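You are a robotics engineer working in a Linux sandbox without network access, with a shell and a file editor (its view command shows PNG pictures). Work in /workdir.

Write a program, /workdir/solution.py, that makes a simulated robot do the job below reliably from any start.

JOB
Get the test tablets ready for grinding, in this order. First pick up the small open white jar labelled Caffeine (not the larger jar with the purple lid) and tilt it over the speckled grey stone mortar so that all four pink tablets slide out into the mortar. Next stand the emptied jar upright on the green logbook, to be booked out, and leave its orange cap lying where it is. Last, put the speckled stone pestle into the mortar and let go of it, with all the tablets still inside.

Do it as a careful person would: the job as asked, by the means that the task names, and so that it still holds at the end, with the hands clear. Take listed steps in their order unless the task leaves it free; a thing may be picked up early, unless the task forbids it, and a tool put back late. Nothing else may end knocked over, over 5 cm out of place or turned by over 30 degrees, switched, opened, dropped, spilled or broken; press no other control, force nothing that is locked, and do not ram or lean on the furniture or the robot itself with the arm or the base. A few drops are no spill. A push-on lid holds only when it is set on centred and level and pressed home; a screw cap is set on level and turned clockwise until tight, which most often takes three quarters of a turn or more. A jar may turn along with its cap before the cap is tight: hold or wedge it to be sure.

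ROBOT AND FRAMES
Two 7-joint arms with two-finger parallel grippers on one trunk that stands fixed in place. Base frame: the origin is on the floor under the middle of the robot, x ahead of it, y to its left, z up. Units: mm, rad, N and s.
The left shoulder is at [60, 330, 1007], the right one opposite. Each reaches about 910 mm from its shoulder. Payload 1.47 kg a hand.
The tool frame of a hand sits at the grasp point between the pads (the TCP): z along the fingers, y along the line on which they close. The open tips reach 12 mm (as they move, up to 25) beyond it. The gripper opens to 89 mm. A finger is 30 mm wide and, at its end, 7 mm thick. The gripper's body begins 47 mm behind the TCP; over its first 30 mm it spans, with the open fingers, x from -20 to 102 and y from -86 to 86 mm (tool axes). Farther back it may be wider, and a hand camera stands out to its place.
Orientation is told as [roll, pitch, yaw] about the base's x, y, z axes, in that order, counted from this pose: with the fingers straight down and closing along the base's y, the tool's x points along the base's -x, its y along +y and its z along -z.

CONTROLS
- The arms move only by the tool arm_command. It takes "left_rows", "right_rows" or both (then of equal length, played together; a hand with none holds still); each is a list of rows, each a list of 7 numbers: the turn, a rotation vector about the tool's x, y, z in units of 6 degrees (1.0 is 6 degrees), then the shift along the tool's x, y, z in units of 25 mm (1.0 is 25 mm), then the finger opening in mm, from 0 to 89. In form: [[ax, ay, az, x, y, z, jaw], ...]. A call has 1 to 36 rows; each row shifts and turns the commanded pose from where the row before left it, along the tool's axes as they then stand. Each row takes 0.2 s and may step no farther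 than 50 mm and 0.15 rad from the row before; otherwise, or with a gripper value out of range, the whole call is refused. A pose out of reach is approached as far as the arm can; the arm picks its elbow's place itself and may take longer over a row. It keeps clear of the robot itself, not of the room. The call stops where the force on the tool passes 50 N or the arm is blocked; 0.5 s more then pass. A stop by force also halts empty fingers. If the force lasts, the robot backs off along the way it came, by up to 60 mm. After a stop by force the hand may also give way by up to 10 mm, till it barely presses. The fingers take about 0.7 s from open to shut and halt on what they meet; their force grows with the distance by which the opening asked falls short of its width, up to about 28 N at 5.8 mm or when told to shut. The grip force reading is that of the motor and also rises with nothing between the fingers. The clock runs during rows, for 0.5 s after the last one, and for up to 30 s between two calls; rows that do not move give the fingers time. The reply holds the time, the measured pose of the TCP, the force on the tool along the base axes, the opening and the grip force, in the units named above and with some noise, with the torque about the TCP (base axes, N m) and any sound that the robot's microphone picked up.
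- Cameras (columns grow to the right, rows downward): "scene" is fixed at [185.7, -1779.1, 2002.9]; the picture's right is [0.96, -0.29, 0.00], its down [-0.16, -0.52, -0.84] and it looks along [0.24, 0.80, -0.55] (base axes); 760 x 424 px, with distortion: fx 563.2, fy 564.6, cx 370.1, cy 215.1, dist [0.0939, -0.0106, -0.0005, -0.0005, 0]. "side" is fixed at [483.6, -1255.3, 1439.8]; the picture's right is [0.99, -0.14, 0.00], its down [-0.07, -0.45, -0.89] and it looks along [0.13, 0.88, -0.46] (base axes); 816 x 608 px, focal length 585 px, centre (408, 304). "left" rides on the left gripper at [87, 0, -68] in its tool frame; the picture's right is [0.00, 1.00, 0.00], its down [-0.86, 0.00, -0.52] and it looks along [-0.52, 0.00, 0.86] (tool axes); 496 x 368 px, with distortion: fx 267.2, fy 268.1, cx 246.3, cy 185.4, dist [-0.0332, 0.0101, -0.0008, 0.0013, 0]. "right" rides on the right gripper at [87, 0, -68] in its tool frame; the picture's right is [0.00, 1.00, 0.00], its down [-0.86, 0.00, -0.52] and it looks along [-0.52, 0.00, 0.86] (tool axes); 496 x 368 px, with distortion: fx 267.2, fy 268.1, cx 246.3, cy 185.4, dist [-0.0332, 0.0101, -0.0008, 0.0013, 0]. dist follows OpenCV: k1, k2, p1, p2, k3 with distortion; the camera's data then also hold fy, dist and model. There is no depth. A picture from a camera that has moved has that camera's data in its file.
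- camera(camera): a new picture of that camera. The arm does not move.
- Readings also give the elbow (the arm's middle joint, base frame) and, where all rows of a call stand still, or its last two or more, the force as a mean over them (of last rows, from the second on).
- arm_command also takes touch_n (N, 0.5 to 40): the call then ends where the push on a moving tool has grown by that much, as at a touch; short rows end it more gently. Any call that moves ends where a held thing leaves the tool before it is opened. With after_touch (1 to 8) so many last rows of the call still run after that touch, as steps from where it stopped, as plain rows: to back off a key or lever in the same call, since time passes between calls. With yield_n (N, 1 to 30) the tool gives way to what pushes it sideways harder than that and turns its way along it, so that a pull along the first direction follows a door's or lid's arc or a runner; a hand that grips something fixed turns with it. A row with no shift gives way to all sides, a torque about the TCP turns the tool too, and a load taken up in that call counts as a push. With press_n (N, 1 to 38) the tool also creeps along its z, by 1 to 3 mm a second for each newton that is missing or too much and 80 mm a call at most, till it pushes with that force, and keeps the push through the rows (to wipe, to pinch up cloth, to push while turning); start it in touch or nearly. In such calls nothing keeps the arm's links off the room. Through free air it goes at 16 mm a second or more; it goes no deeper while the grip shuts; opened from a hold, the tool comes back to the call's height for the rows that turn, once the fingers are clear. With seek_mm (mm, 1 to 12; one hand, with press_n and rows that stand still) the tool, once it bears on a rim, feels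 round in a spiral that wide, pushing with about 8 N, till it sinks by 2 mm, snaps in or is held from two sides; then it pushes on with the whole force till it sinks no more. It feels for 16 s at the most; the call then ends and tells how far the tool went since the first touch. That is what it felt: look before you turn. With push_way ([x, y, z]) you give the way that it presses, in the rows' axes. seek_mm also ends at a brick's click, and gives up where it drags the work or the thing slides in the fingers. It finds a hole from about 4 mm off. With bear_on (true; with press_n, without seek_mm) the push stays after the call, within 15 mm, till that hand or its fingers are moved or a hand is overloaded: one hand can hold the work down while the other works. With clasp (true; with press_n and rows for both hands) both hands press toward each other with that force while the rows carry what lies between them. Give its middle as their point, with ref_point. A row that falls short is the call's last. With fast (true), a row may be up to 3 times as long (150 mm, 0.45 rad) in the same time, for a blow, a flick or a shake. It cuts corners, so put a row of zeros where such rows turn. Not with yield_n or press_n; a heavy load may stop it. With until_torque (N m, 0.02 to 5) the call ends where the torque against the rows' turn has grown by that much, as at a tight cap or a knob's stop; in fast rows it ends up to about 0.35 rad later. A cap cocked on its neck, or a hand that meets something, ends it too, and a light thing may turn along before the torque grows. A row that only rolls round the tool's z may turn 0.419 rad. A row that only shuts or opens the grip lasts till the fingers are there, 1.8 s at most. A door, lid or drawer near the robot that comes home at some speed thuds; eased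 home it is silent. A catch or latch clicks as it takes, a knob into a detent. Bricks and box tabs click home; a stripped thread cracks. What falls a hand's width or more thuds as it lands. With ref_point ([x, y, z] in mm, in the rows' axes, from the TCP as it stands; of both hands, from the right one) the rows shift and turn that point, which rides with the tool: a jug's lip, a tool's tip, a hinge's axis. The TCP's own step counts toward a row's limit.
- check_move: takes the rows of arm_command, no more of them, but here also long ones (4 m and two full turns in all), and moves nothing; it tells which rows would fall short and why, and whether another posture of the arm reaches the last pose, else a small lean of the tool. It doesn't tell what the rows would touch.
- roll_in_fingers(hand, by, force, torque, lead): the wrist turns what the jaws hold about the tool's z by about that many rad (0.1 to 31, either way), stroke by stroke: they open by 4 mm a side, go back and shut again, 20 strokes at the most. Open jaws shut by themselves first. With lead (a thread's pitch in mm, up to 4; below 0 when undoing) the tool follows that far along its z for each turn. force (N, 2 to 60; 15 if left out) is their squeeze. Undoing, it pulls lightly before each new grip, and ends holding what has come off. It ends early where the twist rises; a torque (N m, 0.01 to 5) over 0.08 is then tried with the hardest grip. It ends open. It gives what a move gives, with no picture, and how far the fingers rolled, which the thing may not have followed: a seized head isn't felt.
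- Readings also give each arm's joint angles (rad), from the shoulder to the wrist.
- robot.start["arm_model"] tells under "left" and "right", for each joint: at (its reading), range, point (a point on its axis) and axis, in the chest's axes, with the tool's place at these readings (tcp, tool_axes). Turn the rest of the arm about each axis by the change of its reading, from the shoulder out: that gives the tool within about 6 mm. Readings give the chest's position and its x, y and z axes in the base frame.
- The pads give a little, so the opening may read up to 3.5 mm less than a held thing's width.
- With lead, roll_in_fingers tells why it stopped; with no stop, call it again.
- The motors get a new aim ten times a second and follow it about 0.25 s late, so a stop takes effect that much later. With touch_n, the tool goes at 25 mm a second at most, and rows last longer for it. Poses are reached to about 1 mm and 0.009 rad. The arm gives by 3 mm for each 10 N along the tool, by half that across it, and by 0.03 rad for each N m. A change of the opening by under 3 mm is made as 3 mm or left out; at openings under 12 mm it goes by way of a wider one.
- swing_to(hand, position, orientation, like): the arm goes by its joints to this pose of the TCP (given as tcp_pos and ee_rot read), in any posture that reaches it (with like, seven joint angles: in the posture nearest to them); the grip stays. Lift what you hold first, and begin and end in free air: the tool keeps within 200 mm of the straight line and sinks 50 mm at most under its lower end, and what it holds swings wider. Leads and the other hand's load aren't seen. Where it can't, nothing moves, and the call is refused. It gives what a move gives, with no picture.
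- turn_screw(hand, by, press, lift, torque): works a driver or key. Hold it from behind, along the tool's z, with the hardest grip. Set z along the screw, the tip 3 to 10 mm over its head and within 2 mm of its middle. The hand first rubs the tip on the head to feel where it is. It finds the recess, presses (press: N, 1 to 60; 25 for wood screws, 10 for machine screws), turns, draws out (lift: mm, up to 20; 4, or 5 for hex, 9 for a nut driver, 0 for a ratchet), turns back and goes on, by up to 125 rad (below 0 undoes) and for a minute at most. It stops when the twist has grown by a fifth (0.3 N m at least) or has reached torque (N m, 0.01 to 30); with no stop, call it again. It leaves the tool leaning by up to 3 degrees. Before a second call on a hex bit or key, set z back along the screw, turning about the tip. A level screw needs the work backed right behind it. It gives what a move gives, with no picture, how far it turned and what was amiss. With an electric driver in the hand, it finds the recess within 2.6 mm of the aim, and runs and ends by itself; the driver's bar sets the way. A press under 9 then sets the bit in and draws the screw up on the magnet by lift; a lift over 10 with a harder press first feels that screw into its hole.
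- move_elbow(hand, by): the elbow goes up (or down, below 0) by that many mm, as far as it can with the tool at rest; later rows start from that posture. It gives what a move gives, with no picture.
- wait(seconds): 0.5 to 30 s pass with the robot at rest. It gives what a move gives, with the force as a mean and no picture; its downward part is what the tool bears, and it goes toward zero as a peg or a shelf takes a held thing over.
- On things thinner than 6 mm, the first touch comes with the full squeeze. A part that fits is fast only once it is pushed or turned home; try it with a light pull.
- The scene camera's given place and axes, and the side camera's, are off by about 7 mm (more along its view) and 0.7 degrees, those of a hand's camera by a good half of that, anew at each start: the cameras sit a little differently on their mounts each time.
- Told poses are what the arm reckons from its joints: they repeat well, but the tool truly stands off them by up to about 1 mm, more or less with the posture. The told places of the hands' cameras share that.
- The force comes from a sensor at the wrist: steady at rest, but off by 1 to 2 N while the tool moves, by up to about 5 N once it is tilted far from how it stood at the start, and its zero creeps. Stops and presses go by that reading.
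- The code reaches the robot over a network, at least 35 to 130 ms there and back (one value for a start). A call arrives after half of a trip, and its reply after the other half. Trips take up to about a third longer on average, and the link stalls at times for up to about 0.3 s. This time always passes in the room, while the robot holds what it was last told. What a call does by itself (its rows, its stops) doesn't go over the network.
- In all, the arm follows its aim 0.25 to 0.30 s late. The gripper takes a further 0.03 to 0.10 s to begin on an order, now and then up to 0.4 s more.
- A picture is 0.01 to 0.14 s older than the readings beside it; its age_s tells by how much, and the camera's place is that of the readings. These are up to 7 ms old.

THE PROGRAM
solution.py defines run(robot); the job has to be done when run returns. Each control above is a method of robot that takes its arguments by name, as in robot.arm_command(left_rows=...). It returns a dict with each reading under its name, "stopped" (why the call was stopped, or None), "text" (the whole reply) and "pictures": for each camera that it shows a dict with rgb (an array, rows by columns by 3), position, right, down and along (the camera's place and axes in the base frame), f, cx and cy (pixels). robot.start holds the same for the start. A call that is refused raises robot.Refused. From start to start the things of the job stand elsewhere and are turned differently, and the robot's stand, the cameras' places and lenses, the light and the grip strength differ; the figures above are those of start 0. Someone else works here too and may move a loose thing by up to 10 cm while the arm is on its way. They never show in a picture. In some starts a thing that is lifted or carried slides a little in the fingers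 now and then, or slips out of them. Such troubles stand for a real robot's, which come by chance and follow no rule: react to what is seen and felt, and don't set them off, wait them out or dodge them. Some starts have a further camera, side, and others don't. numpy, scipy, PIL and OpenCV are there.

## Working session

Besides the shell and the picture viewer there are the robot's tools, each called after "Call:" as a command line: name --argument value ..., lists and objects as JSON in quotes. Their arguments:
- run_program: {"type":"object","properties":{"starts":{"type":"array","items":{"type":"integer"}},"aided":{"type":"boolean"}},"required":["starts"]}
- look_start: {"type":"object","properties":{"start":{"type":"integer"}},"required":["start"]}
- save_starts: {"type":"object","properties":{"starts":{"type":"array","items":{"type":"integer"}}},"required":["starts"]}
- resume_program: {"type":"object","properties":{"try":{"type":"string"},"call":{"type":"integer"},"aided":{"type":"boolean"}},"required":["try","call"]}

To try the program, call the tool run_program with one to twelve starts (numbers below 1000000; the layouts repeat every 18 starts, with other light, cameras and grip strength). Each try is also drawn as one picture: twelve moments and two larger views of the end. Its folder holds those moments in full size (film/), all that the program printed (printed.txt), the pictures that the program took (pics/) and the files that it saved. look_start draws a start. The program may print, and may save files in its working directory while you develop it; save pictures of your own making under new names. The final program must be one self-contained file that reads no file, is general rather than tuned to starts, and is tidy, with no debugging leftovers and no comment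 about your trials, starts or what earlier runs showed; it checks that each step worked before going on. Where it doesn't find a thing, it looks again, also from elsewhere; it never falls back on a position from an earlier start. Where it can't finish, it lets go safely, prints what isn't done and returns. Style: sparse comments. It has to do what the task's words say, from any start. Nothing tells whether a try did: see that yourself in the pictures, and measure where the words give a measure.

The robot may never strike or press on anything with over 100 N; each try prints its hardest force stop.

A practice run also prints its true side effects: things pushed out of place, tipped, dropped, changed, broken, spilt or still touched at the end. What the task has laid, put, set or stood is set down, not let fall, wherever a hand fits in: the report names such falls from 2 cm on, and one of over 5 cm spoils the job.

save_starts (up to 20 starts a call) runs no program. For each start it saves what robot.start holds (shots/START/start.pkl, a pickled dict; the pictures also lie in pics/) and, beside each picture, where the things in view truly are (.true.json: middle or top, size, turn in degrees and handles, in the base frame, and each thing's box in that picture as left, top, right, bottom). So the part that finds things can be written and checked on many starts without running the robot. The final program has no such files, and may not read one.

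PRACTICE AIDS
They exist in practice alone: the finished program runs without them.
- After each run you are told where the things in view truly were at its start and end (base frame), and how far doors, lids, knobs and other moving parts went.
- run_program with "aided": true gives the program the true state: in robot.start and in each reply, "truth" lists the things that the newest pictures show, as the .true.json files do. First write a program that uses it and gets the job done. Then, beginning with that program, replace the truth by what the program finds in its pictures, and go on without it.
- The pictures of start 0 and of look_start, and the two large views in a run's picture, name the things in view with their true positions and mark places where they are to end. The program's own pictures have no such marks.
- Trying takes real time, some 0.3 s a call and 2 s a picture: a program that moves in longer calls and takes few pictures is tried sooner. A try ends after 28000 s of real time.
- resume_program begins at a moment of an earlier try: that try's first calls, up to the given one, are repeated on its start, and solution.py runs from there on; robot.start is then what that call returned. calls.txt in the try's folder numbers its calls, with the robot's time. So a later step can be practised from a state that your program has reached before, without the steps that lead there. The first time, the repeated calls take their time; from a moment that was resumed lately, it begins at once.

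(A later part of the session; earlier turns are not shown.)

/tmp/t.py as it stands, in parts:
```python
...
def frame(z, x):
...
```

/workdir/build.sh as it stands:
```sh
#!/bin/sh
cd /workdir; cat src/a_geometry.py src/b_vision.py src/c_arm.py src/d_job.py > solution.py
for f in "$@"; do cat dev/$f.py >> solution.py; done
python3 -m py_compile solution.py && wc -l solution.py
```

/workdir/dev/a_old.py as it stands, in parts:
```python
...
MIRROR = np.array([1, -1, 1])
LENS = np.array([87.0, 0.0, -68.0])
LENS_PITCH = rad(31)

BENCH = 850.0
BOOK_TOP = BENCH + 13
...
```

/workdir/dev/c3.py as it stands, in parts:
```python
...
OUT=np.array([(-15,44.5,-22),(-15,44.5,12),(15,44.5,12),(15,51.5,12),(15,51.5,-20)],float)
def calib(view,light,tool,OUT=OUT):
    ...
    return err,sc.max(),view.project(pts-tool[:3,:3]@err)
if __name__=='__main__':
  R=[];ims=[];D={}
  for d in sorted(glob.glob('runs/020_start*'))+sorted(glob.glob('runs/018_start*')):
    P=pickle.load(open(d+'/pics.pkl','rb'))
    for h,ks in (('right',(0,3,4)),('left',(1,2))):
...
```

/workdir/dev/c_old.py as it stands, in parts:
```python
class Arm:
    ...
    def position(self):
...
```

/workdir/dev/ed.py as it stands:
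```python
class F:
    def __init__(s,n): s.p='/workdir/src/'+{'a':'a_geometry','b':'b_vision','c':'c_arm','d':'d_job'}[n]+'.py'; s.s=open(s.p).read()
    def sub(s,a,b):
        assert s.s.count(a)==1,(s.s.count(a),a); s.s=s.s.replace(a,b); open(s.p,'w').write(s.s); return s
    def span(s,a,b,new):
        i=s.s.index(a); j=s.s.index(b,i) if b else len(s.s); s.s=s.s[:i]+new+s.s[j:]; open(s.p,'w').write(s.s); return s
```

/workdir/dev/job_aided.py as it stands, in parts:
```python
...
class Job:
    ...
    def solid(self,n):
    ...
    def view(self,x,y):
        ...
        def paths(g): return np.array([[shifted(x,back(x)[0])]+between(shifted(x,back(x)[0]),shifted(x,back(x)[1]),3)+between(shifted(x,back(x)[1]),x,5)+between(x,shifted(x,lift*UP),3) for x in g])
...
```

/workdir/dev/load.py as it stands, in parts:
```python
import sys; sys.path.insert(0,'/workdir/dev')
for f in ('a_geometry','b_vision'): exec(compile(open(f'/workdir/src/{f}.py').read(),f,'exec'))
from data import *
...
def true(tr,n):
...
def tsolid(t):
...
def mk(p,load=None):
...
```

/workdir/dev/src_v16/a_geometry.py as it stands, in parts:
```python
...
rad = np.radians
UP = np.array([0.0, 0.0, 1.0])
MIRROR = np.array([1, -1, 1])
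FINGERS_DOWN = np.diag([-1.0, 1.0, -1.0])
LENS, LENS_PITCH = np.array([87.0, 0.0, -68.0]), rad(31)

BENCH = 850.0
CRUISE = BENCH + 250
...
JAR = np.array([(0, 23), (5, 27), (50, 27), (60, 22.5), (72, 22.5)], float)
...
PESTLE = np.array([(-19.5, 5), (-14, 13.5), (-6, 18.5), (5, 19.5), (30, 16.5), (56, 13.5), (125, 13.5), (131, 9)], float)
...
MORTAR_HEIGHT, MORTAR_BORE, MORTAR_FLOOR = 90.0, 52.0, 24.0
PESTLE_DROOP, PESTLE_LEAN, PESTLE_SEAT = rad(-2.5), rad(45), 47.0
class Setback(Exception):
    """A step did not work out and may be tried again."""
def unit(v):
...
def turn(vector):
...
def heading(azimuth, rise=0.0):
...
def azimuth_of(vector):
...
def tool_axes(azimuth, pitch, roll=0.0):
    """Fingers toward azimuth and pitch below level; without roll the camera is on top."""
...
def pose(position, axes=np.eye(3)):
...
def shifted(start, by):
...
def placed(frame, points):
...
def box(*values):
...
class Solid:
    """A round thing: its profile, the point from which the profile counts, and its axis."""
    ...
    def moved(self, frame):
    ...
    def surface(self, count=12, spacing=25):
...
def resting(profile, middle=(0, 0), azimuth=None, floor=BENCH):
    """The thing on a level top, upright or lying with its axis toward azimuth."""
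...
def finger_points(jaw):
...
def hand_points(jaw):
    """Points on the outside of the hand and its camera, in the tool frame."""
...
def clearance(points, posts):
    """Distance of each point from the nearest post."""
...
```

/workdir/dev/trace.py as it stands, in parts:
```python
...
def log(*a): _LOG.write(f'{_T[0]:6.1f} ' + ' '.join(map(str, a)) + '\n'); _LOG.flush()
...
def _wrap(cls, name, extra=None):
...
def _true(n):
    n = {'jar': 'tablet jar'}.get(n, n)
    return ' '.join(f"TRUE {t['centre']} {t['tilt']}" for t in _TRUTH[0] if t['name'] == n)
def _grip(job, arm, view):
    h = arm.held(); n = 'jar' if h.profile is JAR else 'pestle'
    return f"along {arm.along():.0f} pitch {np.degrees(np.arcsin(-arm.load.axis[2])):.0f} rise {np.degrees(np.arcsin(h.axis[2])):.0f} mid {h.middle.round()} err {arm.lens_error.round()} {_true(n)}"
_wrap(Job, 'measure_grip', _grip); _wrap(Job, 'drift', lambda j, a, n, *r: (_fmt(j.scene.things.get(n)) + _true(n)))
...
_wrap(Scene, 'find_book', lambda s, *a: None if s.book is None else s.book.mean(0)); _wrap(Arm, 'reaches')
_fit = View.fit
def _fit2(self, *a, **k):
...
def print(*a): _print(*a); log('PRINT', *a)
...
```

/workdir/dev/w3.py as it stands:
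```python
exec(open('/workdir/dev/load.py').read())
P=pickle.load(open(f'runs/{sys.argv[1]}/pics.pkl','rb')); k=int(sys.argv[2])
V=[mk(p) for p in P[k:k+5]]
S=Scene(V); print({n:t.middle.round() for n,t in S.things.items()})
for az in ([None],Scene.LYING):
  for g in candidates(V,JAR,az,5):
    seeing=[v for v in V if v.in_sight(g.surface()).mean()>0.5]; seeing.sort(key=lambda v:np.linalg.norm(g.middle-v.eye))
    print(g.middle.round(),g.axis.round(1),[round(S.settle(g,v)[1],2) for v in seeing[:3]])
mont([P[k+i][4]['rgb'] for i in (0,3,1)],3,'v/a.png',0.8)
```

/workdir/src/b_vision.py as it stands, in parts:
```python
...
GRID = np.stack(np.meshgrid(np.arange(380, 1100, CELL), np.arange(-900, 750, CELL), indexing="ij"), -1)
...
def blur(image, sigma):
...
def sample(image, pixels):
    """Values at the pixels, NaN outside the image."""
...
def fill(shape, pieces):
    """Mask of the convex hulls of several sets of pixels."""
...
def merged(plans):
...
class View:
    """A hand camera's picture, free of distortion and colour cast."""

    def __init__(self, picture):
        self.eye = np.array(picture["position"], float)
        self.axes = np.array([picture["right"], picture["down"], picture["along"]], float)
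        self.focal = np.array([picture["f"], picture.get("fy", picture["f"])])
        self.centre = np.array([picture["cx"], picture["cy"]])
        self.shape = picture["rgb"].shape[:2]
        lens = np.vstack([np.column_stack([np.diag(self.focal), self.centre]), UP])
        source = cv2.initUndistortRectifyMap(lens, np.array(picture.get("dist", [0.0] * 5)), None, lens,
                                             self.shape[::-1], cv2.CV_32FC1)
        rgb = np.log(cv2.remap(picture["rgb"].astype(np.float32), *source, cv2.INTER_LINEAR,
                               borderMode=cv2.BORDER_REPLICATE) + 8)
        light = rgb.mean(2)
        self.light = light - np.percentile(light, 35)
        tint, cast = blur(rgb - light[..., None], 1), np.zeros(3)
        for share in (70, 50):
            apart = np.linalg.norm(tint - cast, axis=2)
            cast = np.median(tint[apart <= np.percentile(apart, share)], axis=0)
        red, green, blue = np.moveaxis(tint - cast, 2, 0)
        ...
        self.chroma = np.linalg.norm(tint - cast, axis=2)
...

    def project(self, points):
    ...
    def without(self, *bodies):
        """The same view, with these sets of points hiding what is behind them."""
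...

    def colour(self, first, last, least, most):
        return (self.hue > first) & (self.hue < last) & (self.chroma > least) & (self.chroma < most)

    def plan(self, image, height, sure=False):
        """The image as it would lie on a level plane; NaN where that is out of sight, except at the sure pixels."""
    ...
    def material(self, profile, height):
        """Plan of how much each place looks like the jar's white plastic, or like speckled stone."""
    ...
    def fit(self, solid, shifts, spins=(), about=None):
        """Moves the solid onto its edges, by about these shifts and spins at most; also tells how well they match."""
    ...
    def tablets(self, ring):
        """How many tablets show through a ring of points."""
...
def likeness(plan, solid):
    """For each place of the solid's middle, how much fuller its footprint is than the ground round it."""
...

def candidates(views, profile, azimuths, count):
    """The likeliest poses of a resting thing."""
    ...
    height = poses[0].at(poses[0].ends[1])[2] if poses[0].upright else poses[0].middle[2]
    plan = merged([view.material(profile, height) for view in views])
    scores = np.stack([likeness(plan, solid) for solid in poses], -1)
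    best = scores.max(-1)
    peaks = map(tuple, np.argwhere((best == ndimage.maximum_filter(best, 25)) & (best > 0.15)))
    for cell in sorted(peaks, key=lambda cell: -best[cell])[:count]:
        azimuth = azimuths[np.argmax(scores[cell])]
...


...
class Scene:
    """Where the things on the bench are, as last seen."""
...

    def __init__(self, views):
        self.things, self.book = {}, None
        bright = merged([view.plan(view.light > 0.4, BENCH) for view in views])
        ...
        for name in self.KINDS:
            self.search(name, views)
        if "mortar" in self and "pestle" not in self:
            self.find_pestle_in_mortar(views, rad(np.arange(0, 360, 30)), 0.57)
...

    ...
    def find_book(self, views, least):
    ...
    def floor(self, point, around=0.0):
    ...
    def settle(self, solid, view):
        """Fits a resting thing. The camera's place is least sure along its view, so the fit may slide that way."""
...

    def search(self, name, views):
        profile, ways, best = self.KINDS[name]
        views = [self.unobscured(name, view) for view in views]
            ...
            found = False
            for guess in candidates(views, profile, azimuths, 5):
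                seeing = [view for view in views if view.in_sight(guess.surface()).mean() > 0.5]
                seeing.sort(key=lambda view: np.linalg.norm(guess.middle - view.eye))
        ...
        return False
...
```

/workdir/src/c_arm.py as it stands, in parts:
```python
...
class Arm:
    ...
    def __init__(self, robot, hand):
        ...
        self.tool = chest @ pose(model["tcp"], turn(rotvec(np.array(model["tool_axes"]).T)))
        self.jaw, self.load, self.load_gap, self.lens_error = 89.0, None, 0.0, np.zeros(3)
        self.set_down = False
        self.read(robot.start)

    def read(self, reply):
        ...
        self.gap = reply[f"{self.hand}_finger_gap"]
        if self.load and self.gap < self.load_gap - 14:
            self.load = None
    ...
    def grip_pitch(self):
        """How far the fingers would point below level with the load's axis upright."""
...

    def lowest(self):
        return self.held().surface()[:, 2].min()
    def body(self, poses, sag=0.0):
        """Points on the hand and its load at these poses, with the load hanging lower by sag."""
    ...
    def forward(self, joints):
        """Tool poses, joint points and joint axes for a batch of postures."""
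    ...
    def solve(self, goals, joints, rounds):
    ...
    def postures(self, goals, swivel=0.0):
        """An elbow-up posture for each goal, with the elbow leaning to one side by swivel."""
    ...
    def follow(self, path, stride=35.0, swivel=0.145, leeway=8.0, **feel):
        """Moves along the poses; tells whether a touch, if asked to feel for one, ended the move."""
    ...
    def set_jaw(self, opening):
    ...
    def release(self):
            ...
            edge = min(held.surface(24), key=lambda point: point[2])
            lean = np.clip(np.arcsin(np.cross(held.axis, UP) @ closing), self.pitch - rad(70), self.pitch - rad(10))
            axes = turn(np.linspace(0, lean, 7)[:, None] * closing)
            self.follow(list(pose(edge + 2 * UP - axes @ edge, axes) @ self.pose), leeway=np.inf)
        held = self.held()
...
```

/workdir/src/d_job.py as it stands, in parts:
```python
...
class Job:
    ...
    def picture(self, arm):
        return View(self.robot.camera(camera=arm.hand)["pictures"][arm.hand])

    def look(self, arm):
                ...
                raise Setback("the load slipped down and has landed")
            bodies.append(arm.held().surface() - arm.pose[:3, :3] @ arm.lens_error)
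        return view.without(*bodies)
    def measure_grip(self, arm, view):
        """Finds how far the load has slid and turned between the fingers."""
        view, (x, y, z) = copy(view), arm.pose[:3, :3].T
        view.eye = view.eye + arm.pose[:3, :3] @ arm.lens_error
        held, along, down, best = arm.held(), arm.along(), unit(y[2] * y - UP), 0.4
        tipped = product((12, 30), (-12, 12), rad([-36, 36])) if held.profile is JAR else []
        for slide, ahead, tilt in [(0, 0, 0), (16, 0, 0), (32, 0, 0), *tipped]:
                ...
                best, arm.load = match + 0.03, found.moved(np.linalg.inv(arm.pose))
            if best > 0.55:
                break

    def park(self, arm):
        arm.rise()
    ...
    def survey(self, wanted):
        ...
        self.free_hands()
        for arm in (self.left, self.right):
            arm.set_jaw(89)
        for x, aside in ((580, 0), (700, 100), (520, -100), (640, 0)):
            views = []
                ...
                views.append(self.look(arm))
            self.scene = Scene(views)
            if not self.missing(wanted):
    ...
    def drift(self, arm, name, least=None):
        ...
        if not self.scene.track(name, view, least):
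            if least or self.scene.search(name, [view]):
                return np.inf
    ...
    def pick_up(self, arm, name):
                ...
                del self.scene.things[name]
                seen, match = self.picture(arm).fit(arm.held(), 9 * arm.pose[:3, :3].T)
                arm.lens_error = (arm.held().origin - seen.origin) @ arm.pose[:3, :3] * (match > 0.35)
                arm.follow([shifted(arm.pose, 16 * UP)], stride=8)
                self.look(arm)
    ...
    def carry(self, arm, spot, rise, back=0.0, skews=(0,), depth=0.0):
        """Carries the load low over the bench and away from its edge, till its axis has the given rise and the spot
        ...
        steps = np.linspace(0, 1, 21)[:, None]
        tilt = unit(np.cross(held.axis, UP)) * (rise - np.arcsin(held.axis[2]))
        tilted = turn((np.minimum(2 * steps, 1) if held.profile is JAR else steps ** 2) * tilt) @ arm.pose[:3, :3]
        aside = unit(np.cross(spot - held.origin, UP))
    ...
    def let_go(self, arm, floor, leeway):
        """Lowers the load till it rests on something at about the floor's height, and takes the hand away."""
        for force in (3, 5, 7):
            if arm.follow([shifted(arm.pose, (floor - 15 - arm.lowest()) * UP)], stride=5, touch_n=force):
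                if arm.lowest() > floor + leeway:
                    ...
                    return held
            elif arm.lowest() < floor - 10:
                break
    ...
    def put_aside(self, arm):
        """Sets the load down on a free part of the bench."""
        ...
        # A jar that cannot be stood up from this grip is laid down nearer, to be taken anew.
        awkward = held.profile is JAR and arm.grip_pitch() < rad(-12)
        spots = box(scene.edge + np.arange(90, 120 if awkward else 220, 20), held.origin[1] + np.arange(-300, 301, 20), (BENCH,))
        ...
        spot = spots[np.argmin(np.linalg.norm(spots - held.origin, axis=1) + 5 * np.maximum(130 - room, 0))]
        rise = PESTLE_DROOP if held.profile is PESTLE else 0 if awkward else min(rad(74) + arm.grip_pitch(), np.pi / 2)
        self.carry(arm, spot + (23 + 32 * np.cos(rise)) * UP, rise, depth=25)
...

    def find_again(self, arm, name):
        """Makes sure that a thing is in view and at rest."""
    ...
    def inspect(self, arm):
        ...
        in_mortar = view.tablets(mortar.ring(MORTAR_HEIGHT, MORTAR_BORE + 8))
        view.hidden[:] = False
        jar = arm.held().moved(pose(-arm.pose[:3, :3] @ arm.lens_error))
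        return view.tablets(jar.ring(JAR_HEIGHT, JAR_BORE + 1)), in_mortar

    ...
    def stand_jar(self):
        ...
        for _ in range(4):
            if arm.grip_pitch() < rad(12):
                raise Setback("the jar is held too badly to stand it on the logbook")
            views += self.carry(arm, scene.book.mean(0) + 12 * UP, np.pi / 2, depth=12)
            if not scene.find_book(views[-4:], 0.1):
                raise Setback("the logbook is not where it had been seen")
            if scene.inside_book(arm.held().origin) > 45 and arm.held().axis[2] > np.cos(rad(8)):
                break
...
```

View /workdir/v/a.png

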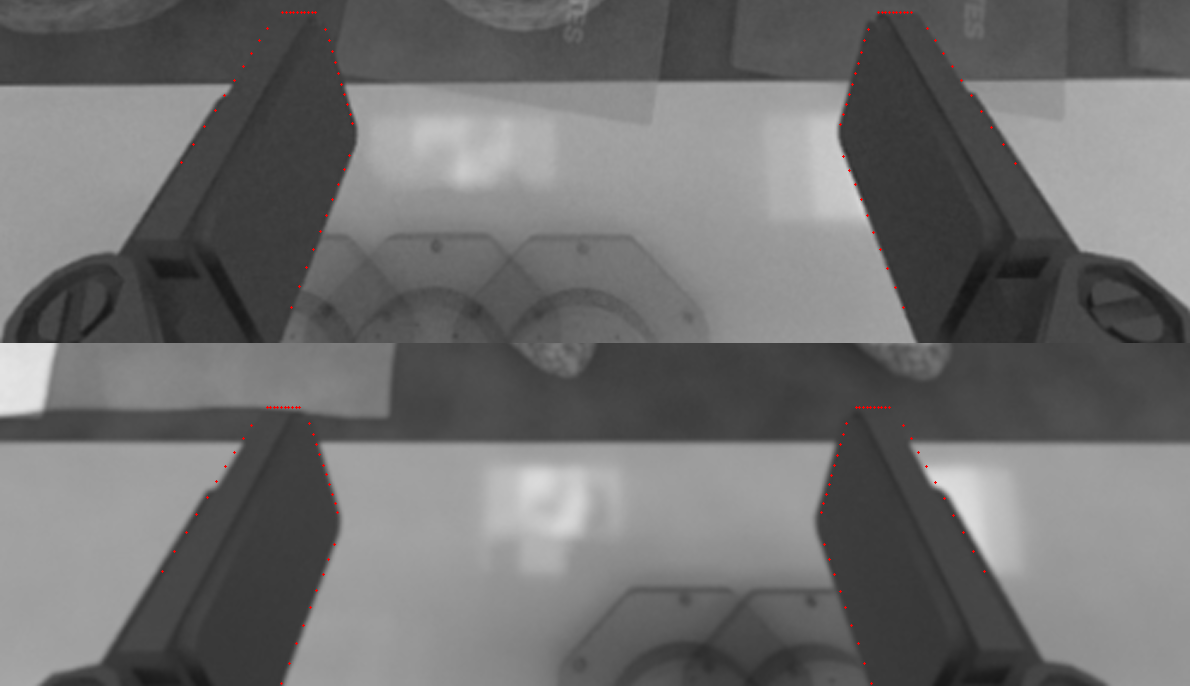

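```bash
cd /workdir && cat > dev/c4.py <<'E'
src=open('/workdir/dev/c3.py').read(); exec(src[:src.index("if __name__")])
O2=np.array([(-15,44.5,-25),(-15,44.5,12),(15,44.5,12),(15,50,12),(15,51.5,-8),(15,51.5,-34)],float)
def calib2(view,light,tool,OUT):
    line=np.vstack([np.linspace(a,b,12)[1:-1] for a,b in zip(OUT,OUT[1:])]); 
    return calib(view,light,tool,OUT)
E={0:[],1:[],2:[]}; C=[]
for d in sorted(glob.glob('runs/020_start*'))+sorted(glob.glob('runs/018_start*')):
    P=pickle.load(open(d+'/pics.pkl','rb')); cal={}
    for h,ks in (('right',(0,3,4)),('left',(1,2))):
        V=[View(P[k][4]) for k in ks]; L=np.mean([v.light for v in V],0)
        a=calib(V[0],L,P[ks[0]][2],O2); b=calib(V[0],V[0].light,P[ks[0]][2],O2); cal[h]=[np.zeros(3),a[0],b[0]]; C.append([*a[0],a[1],*(b[0]-a[0])])
    S=Scene.__new__(Scene); S.book=None; done=set()
    for i,p in enumerate(P):
        key=None
        if p[0].endswith('reach_round/drift') and P[i-1][0]==p[0]: key='tablet jar' if p[1]=='right' else 'pestle'
        if p[0].endswith('find_again/drift'): key='mortar'
        if not key or (key,p[1]) in done or not true(p[5],key): continue
        done.add((key,p[1])); t=true(p[5],key); s=tsolid(t); row=[]
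        ld=None
        if key=='mortar':
            ax=np.array([np.cos(rad(26)),0,-np.sin(rad(26))]); ld=Solid(JAR,-36*ax,ax) if p[1]=='right' else Solid(PESTLE,[-62,0,14],[1,0,0])
        for j,e in enumerate(cal[p[1]]):
            v=mk(p,ld); v.eye=v.eye+p[2][:3,:3]@e
            f,m=S.settle(s,v); E[j].append([{'t':0,'p':1,'m':2}[key[0]],np.linalg.norm((f.middle-t['centre'])[:2]),m])
C=np.array(C); print('cal',C.mean(0),C.std(0),np.abs(C).max(0))
for j in E:
    a=np.array(E[j]); print(j,*[f'| rms {np.sqrt((a[a[:,0]==k,1]**2).mean()):.1f} max {a[a[:,0]==k,1].max():.1f} match {a[a[:,0]==k,2].mean():.2f}' for k in range(3)])
E
python3 dev/c4.py
```

```text
cal [-1.04 -0.2   0.9   0.55 -0.14  0.07  0.23] [3.31 3.01 3.85 0.08 0.96 0.6  1.23] [8.8  7.2  9.9  0.77 6.3  3.9  7.6 ]
0 | rms 5.2 max 9.1 match 0.71 | rms 4.1 max 8.2 match 0.78 | rms 5.5 max 12.4 match 0.77
1 | rms 1.6 max 4.0 match 0.71 | rms 1.6 max 3.0 match 0.80 | rms 2.8 max 5.9 match 0.79
2 | rms 1.4 max 2.4 match 0.71 | rms 1.5 max 3.0 match 0.80 | rms 2.7 max 4.7 match 0.79
```

```bash
cd /workdir && cat > dev/c5.py <<'E'
exec(open('/workdir/dev/load.py').read())
ld=Solid(PESTLE,[-62,0,14],[1,0,0])
def pat(p):
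    v=View(p[4]); m=ndimage.binary_erosion(fill(v.shape,[v.project(ld.moved(p[2]).surface())]),iterations=12)
    return unit(((blur(v.light,2)-blur(v.light,8))*m).ravel())
for d in sorted(glob.glob('runs/020_start4[0-7]'))+sorted(glob.glob('runs/018_start2[356]')):
    P=[p for p in pickle.load(open(d+'/pics.pkl','rb')) if p[1]=='left' and p[3]<36][:12]
    o=[]
    for a,b in zip(P,P[1:]):
        if b[0].endswith('pick_up') and not a[0].endswith('pick_up'): o.append('|'); continue
        o.append(f'{pat(a)@pat(b):.2f}')
    print(d[-7:],*o)
E
python3 dev/c5.py; cat > dev/c6.py <<'E'
exec(open('/workdir/dev/load.py').read())
out=[]
for d in sorted(glob.glob('runs/0[12][068]_start*')):
    P=pickle.load(open(d+'/pics.pkl','rb'))[:5]
    if len(P)<5 or P[4][0]!='survey': continue
    t=next((true(p[5],'tablet jar') for p in P if true(p[5],'tablet jar')),None)
    V=[mk(p) for p in P]; s=resting(JAR,(0,0)); c=np.array(t['centre'][:2]); near=np.linalg.norm(GRID-c,axis=-1)<14
    r=[]
    def rank(sc):
        sc=np.where(GRID[...,0]>480,sc,0); pk=(sc==ndimage.maximum_filter(sc,25)); v=sc[near].max(); return (round(float(v),2),int((sc[pk]>v).sum()))
    pl=[v.material(JAR,922) for v in V]
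    r.append(rank(likeness(merged(pl),s))); r.append(rank(np.max([likeness(p,s) for p in pl],0)))
    pl=[v.plan(np.clip((0.2-v.chroma)/0.08,0,1)*np.clip(v.light/2,0,1),922) for v in V]
    r.append(rank(likeness(merged(pl),s))); r.append(rank(np.max([likeness(p,s) for p in pl],0)))
    out.append(np.ravel(r))
out=np.array(out); print(len(out)); print('min score',out[:,::2].min(0),'max rank',np.sort(out[:,1::2],0)[-4:].T)
E
python3 dev/c6.py
```

```text
start40 0.99 0.96 1.00 0.96
start41 0.99 0.95 0.99 0.98
start42 0.98 0.90 0.99 1.00 0.91
start43 0.97 0.89 0.99 0.94
start44
start45 0.97 0.92 1.00 0.98
start46 0.96 0.91 1.00 0.91
start47 0.99 0.95 1.00 0.99 0.99 0.29 0.14 0.32 0.94 0.05 0.97
start23 0.99 0.07 0.96 0.10 0.12 0.98 0.95 0.98 0.58
start25 0.98 0.86 1.00 0.99 0.93
start26 0.99 0.06 0.98 0.96 1.00 0.55
34
min score [0.23 0.64 0.16 0.38] max rank [[0. 0. 2. 7.]
 [0. 0. 0. 0.]
 [1. 2. 3. 7.]
 [0. 0. 0. 0.]]
```

```bash
cd /workdir && cat > dev/fake.py <<'E'
import sys,pickle,glob,re; sys.path.insert(0,'/workdir/dev')
for f in ('a_geometry','b_vision','c_arm','d_job'): exec(compile(open(f'/workdir/src/{f}.py').read(),f,'exec'))
np.set_printoptions(precision=2,suppress=True,linewidth=200)
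class Fake:
    Refused=KeyError
    def __init__(s,n): s.start=pickle.load(open(f'/workdir/shots/{n%18}/start.pkl','rb'))
def put(arm,tool,seed=None):
    arm.joints=arm.postures(tool[None])[0] if seed is None else arm.solve(tool[None],np.array([seed],float),20)[0][0]
    arm.pose=tool; arm.position=tool[:3,3]; arm.facing=azimuth_of(tool[:3,2]); arm.pitch=-np.arcsin(np.clip(tool[2,2],-1,1))
def mk(p):
    v=View(p[4]); return v.without(*[placed(p[2],finger_points(p[3])*s) for s in (1,MIRROR)])
E
grep "#40 " runs/020_start38/log.txt | cut -c1-120; cat > dev/d1.py <<'E'
exec(open('/workdir/dev/fake.py').read())
P=pickle.load(open('runs/020_start38/pics.pkl','rb')); J=Job(Fake(38)); J.scene=Scene([mk(p) for p in P[:5]]); del J.scene.things['jar']; print(J.scene.edge)
p=[p for p in P if p[0].endswith('inspect')][0]; a=J.right
seed=np.array(re.search(r'#40 .*?\] \[(.*?)\]',open('runs/020_start38/log.txt').read()).group(1).split(),float)
put(a,p[2],seed); ax=np.array([np.cos(rad(8)),0,-np.sin(rad(8))]); a.load=Solid(JAR,-32*ax,ax); a.gap=50.7
def rate(paths,joints,posts,body):
    k=len(paths)//2; joints=joints.copy()
    M=[];
    for goals in paths.swapaxes(0,1):
        joints,error=a.solve(goals,joints,5); _,points,axes=a.forward(joints); wrist=points[:,4]
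        links=np.stack([points[:,3],wrist,wrist+65*axes[:,5],wrist-65*axes[:,5],goals[:,:3,3]-260*goals[:,:3,2]],1); hand=placed(goals,body)
        M.append([-error*100,clearance(hand,posts).min(1),hand[...,2].min(1)-BENCH,links[...,2].min(1)-BENCH-48,-links[...,0].max(1)])
    M=np.array(M); print(M.min(0).max(1), M[-1].max(1)); raise SystemExit
a.rate=rate; J.put_aside(a)
E
python3 dev/d1.py
```

```text
  78.1 #40 arm_command right 4 [ 547.  -93. 1018.] [ 0.4  0.3 -0.1  1.6 -2.7 -0.8  2.4] gap 50.7 F [-0.5, 0.3, 0.1] 
550.0
[  -0.     37.93    1.82   57.81 -519.72] [  -0.     93.06    1.82   57.81 -394.54]
```

```bash
cd /workdir && python3 - <<'E'
exec(open('/workdir/dev/ed.py').read())
a=F('a')
a.sub('''LENS, LENS_PITCH = np.array([87.0, 0.0, -68.0]), rad(31)
''','''LENS = np.array([87.0, 0.0, -68.0])
# Outline of an open finger as the hand's camera sees it, in the tool frame.
FINGER = np.array([(-15, 44.5, -25), (-15, 44.5, 12), (15, 44.5, 12), (15, 50, 12), (15, 51.5, -8), (15, 51.5, -34)])
''')
b=F('b')
b.sub('''    def __init__(self, picture):
        self.eye = np.array(picture["position"], float)
''','''    def __init__(self, picture, offset=0.0):
        self.eye = np.array(picture["position"], float) + offset
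''')
b.sub('''    def colour(self, first''','''    def misplacement(self, tool):
        """How far the camera sits off its given place, in the tool's axes, judged by the open fingers."""
        corners = placed(tool, FINGER * [[[1, 1, 1]], [MIRROR]])
        points = np.linspace(corners[:, :-1], corners[:, 1:], 12)[1:-1]
        outward = unit(np.diff(self.project(corners), axis=1)[..., ::-1] * [[[1, -1]], [[-1, 1]]])
        offset = np.zeros(3)
        for reach in (12, 4, 1.5):
            trials, width = offset + box(*[np.linspace(-reach, reach, 11)] * 3), max(reach / 3, 1.5)
            pixels = self.project(points - (trials @ tool[:3, :3].T)[:, None, None, None])
            inside, outside = (sample(blur(self.light, 0.4 * width), (pixels + k * outward).reshape(len(trials), -1, 2))
                               for k in (-width, width))
            scores = np.nan_to_num(np.tanh((outside - inside) / 0.5)).mean(1)
            offset = trials[np.argmax(scores)]
        return offset * (scores.max() > 0.4)

    def pattern(self, solid):
        """The speckle on a solid, as a unit vector over all pixels."""
        inside = ndimage.binary_erosion(fill(self.shape, [self.project(solid.surface())]), iterations=12)
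        return unit(((blur(self.light, 2) - blur(self.light, 8)) * inside).ravel())

    def colour(self, first''')
b.sub('''    plan = merged([view.material(profile, height) for view in views])
    scores = np.stack([likeness(plan, solid) for solid in poses], -1)
''','''    plans = [view.material(profile, height) for view in views]
    plans = plans if poses[0].upright else [merged(plans)]
    scores = np.stack([np.max([likeness(plan, solid) for plan in plans], 0) for solid in poses], -1)
''')
b.sub('''    def __init__(self, views):
        self.things''','''    def __init__(self, views, jar_left_at):
        self.things''')
b.sub('''            self.search(name, views)
''','''            self.search(name, views, jar_left_at)
''')
b.sub('''    def search(self, name, views):
        profile''','''    def search(self, name, views, jar_left_at):
        """Looks for a thing all over the bench; a jar that has fallen over only round where it was left."""
        profile''')
b.sub('''            for guess in candidates(views, profile, azimuths, 5):
''','''            near = jar_left_at if profile is JAR and azimuths is self.LYING else None
            for guess in candidates(views, profile, azimuths, near):
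''')
b.sub('''def candidates(views, profile, azimuths, count):''','''def candidates(views, profile, azimuths, near):''')
b.sub('''    best = scores.max(-1)
''','''    best = scores.max(-1) * (near is None or np.linalg.norm(GRID - near[:2], axis=-1) < 280)
''')
b.sub('''[:count]:''','''[:6]:''')
c=F('c')
c.sub('''        self.jaw, self.load, self.load_gap, self.lens_error = 89.0, None, 0.0, np.zeros(3)
        self.set_down = False
''','''        self.jaw, self.load, self.load_gap, self.pattern = 89.0, None, 0.0, None
        self.set_down, self.last_low, self.lens_offset = False, np.zeros(3), np.zeros(3)
''')
c.sub('''        if self.load and self.gap <''','''        if self.position[2] < CRUISE - 60:
            self.last_low = self.position
        if self.load and self.gap <''')
c.sub('''    def lowest(self):''','''    def least_lean(self):
        """How far the load has to lean away from the hand for the hand to stay above its foot."""
        leans = rad(np.arange(0, 91, 2))
        ups = np.array([tool_axes(0, self.grip_pitch() + lean)[2] for lean in leans]).T
        return leans[np.argmax((hand_points(self.gap) @ ups).min(0) > (self.load.surface() @ ups).min(0) + 6)]

    def lowest(self):''')
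c.sub('''            lean = np.clip(np.arcsin(np.cross(held.axis, UP) @ closing), self.pitch - rad(70), self.pitch - rad(10))
            axes = turn(np.linspace(0, lean, 7)[:, None] * closing)
''','''            pitch = min(self.grip_pitch() + self.least_lean(), rad(70))
            axes = turn(np.linspace(0, self.pitch - pitch, 7)[:, None] * closing)
''')
d=F('d')
d.sub('''["pictures"][arm.hand])''','''["pictures"][arm.hand], arm.pose[:3, :3] @ arm.lens_offset)''')
d.sub('''arm.held().surface() - arm.pose[:3, :3] @ arm.lens_error)''','''arm.held().surface())''')
d.sub('''        view, (x, y, z) = copy(view), arm.pose[:3, :3].T
        view.eye = view.eye + arm.pose[:3, :3] @ arm.lens_error
        held, along, down, best = arm.held(), arm.along(), unit(y[2] * y - UP), 0.4
''','''        x, y, z = arm.pose[:3, :3].T
        held, along, down, best = arm.held(), arm.along(), unit(y[2] * y - UP), 0.4
        if held.profile is PESTLE and view.pattern(held) @ arm.pattern > 0.7:
            return
''')
d.sub('''            if best > 0.55:
                break
''','''            if best > 0.55:
                break
        arm.pattern = view.pattern(arm.held())
''')
d.sub('''        for arm in (self.left, self.right):
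            arm.set_jaw(89)
''','''        for arm in (self.right, self.left):
            arm.set_jaw(89)
            if not arm.lens_offset.any():
                self.park(arm)
                arm.lens_offset = self.picture(arm).misplacement(arm.pose)
''')
d.sub('''Scene(views)''','''Scene(views, self.right.last_low)''')
d.sub('''self.scene.search(name, [view])''','''self.scene.search(name, [view], before.middle)''')
d.sub('''                seen, match = self.picture(arm).fit(arm.held(), 9 * arm.pose[:3, :3].T)
                arm.lens_error = (arm.held().origin - seen.origin) @ arm.pose[:3, :3] * (match > 0.35)
''','''                arm.pattern = self.picture(arm).pattern(arm.held())
''')
d.sub('''        tilt = unit(np.cross(held.axis, UP)) * (rise - np.arcsin(held.axis[2]))
''','''        aim = heading(azimuth_of(np.cross(UP, arm.pose[:3, 1])), rise)
        tilt = unit(np.cross(held.axis, aim)) * np.arccos(min(held.axis @ aim, 1))
''')
d.sub('''(floor - 15 - arm.lowest())''','''(floor - 25 - arm.lowest())''')
d.sub('''floor - 10:''','''floor - 20:''')
d.sub('''arm.grip_pitch() < rad(-12)''','''arm.least_lean() > rad(27)''')
d.span('''        rise = PESTLE_DROOP if held''','''    def find_again''','''        rise = PESTLE_DROOP if held.profile is PESTLE else 0 if awkward else np.pi / 2 - arm.least_lean()
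        try:
            self.carry(arm, spot + (15 + 35 * np.cos(rise)) * UP, rise, depth=15)
        except Setback:
            if not arm.load:
                raise
            over = shifted(arm.pose, max(BENCH + MORTAR_HEIGHT + 30 - arm.body(arm.pose)[:, 2].min(), 0) * UP)
            arm.follow([over, shifted(over, (spot - arm.held().middle) * [1, 1, 0])])
        self.let_go(arm, self.scene.floor(spot), 25)

''')
d.sub('''        view.hidden[:] = False
        jar = arm.held().moved(pose(-arm.pose[:3, :3] @ arm.lens_error))
        return view.tablets(jar.ring''','''        view.hidden[:] = False
        return view.tablets(arm.held().ring''')
d.span('''            if arm.grip_pitch() < rad(12):''','''            if not scene.find_book(views''','''            lean = arm.least_lean()
            if lean > rad(15):
                raise Setback("the jar is held too badly to stand it on the logbook")
            views += self.carry(arm, scene.book.mean(0) + (12 + 25 * lean) * UP, np.pi / 2 - lean, depth=12)
''')
d.sub('''arm.held().axis[2] > np.cos(rad(8)):''','''arm.held().axis[2] > np.cos(lean + rad(8)):''')
E
grep -n "LENS_PITCH\|lens_error" src/*.py; sed -i 's/arm.lens_error.round()/arm.lens_offset.round()/' dev/trace.py; sed -i 's/S=Scene(V);/S=Scene(V,np.zeros(3));/' dev/w3.py
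cat > dev/c7.py <<'E'
exec(open('/workdir/dev/load.py').read())
from multiprocessing import Pool
def f(d):
    P=pickle.load(open(d+'/pics.pkl','rb')); P=[p for p in P[:7] if p[0]=='survey']; P=P[-5:] if len(P)==7 else P[:5]
    off={h:View(P[k][4]).misplacement(P[k][2]) for h,k in (('right',0),('left',1))}
    V=[]
    for p in P: v=mk(p); v.eye=v.eye+p[2][:3,:3]@off[p[1]]; V.append(v)
    t0=time.time(); S=Scene(V,np.zeros(3)); T=[t for p in P for t in p[5]]
    return d[-11:],off['right'].round(),off['left'].round(),[round(float(np.linalg.norm(S.things[n].middle-true(T,m)['centre']))) if n in S else None for n,m in (('jar','tablet jar'),('mortar','mortar'),('pestle','pestle'))],round(time.time()-t0)
cv2.setNumThreads(1)
R=Pool(6).map(f,sorted(glob.glob('runs/0[12][068]_start*')))
print(len(R),R[0],R[-1],sep='\n'); print([r for r in R if None in r[3] or max(r[3])>6 or not r[1].any() or not r[2].any()]); print(np.max([r[3] for r in R if None not in r[3]],0))
E
python3 dev/c7.py
```

```text
34
('016_start20', array([-7.,  1.,  9.]), array([ 2.,  1., -2.]), [2, 2, 2], 54)
('020_start48', array([-2.,  1.,  6.]), array([-2., -1.,  4.]), [2, 2, 3], 31)
[('016_start21', array([ 0.,  0., -0.]), array([ 0., -4., -3.]), [4, 3, 3], 43), ('016_start25', array([-0.,  0.,  0.]), array([-4.,  4., -4.]), [4, 5, 2], 50), ('016_start35', array([-0., -0.,  0.]), array([ 2.,  2., -1.]), [3, 3, 4], 45), ('018_start21', array([ 0.,  0., -0.]), array([-0., -4., -4.]), [4, 3, 3], 45), ('018_start25', array([-0.,  0.,  0.]), array([-5.,  4., -4.]), [4, 5, 2], 39), ('018_start35', array([-0., -0.,  0.]), array([ 2.,  2., -1.]), [3, 3, 4], 40), ('020_start39', array([-0.,  0.,  0.]), array([-1.,  1.,  2.]), [5, 5, 3], 35), ('020_start40', array([-0., -0., -0.]), array([-4.,  2.,  5.]), [0, 1, 3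], 34), ('020_start44', array([-4., -1.,  4.]), array([ 4.,  0., -4.]), [7, 5, 5], 32)]
[7 5 5]
```

```bash
cd /workdir && python3 - <<'E'
s=open('dev/trace.py').read()
s=s.replace("_fit = View.fit","_wrap(View, 'misplacement')\n_fit = View.fit")
open('dev/trace.py','w').write(s)
E
./build.sh trace
```

```text
1182 solution.py
```

Call:
run_program --starts '[44]' --aided true

```text
start 44: the program ran to its end; ended at 188 s after 113 calls; force stops 0; side effects: none; picture: runs/021_start44/film.png
truly, at the start (base frame, mm): tablet jar middle [582.0, -350.0, 886.0], turned -69.0 degrees; mortar middle [612.0, -57.0, 895.0], turned -50.0 degrees; sample logbook middle [639.0, -570.0, 856.0], turned 68.0 degrees; pestle middle [613.0, 301.0, 869.0], turned 101.0 degrees
truly, at the end (base frame, mm): tablet jar middle [636.0, -559.0, 899.0], turned -103.0 degrees; mortar middle [612.0, -57.0, 895.0], turned -50.0 degrees; tablet middle [619.0, -28.0, 881.0], turned 68.0 degrees; tablet middle [597.0, -44.0, 877.0], turned 42.0 degrees; sample logbook middle [639.0, -570.0, 856.0], turned 68.0 degrees; pestle middle [605.0, -85.0, 939.0], turned 73.0 degrees; bench towel middle [679.0, 628.0, 851.0], its own corners [[558.0, 779.0, 852.0], [567.0, 481.0, 852.0], [790.0, 481.0, 851.0], [782.0, 779.0, 851.0]], 100% lying open
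truly, parts that move: prep bench fifth drawer slides from 0 (shut) to 380 (open) mm: 0 at the start, 0 to 0 on the way, 0 at the end; prep bench fourth drawer slides from 0 (shut) to 380 (open) mm: 0 at the start, 0 to 0 on the way, 0 at the end; prep bench sixth top drawer slides from 0 (shut) to 380 (open) mm: 0 at the start, 0 to 0 on the way, 0 at the end; prep bench third top drawer slides from 0 (shut) to 380 (open) mm: 0 at the start, 0 to 0 on the way, 0 at the end
Done.
```

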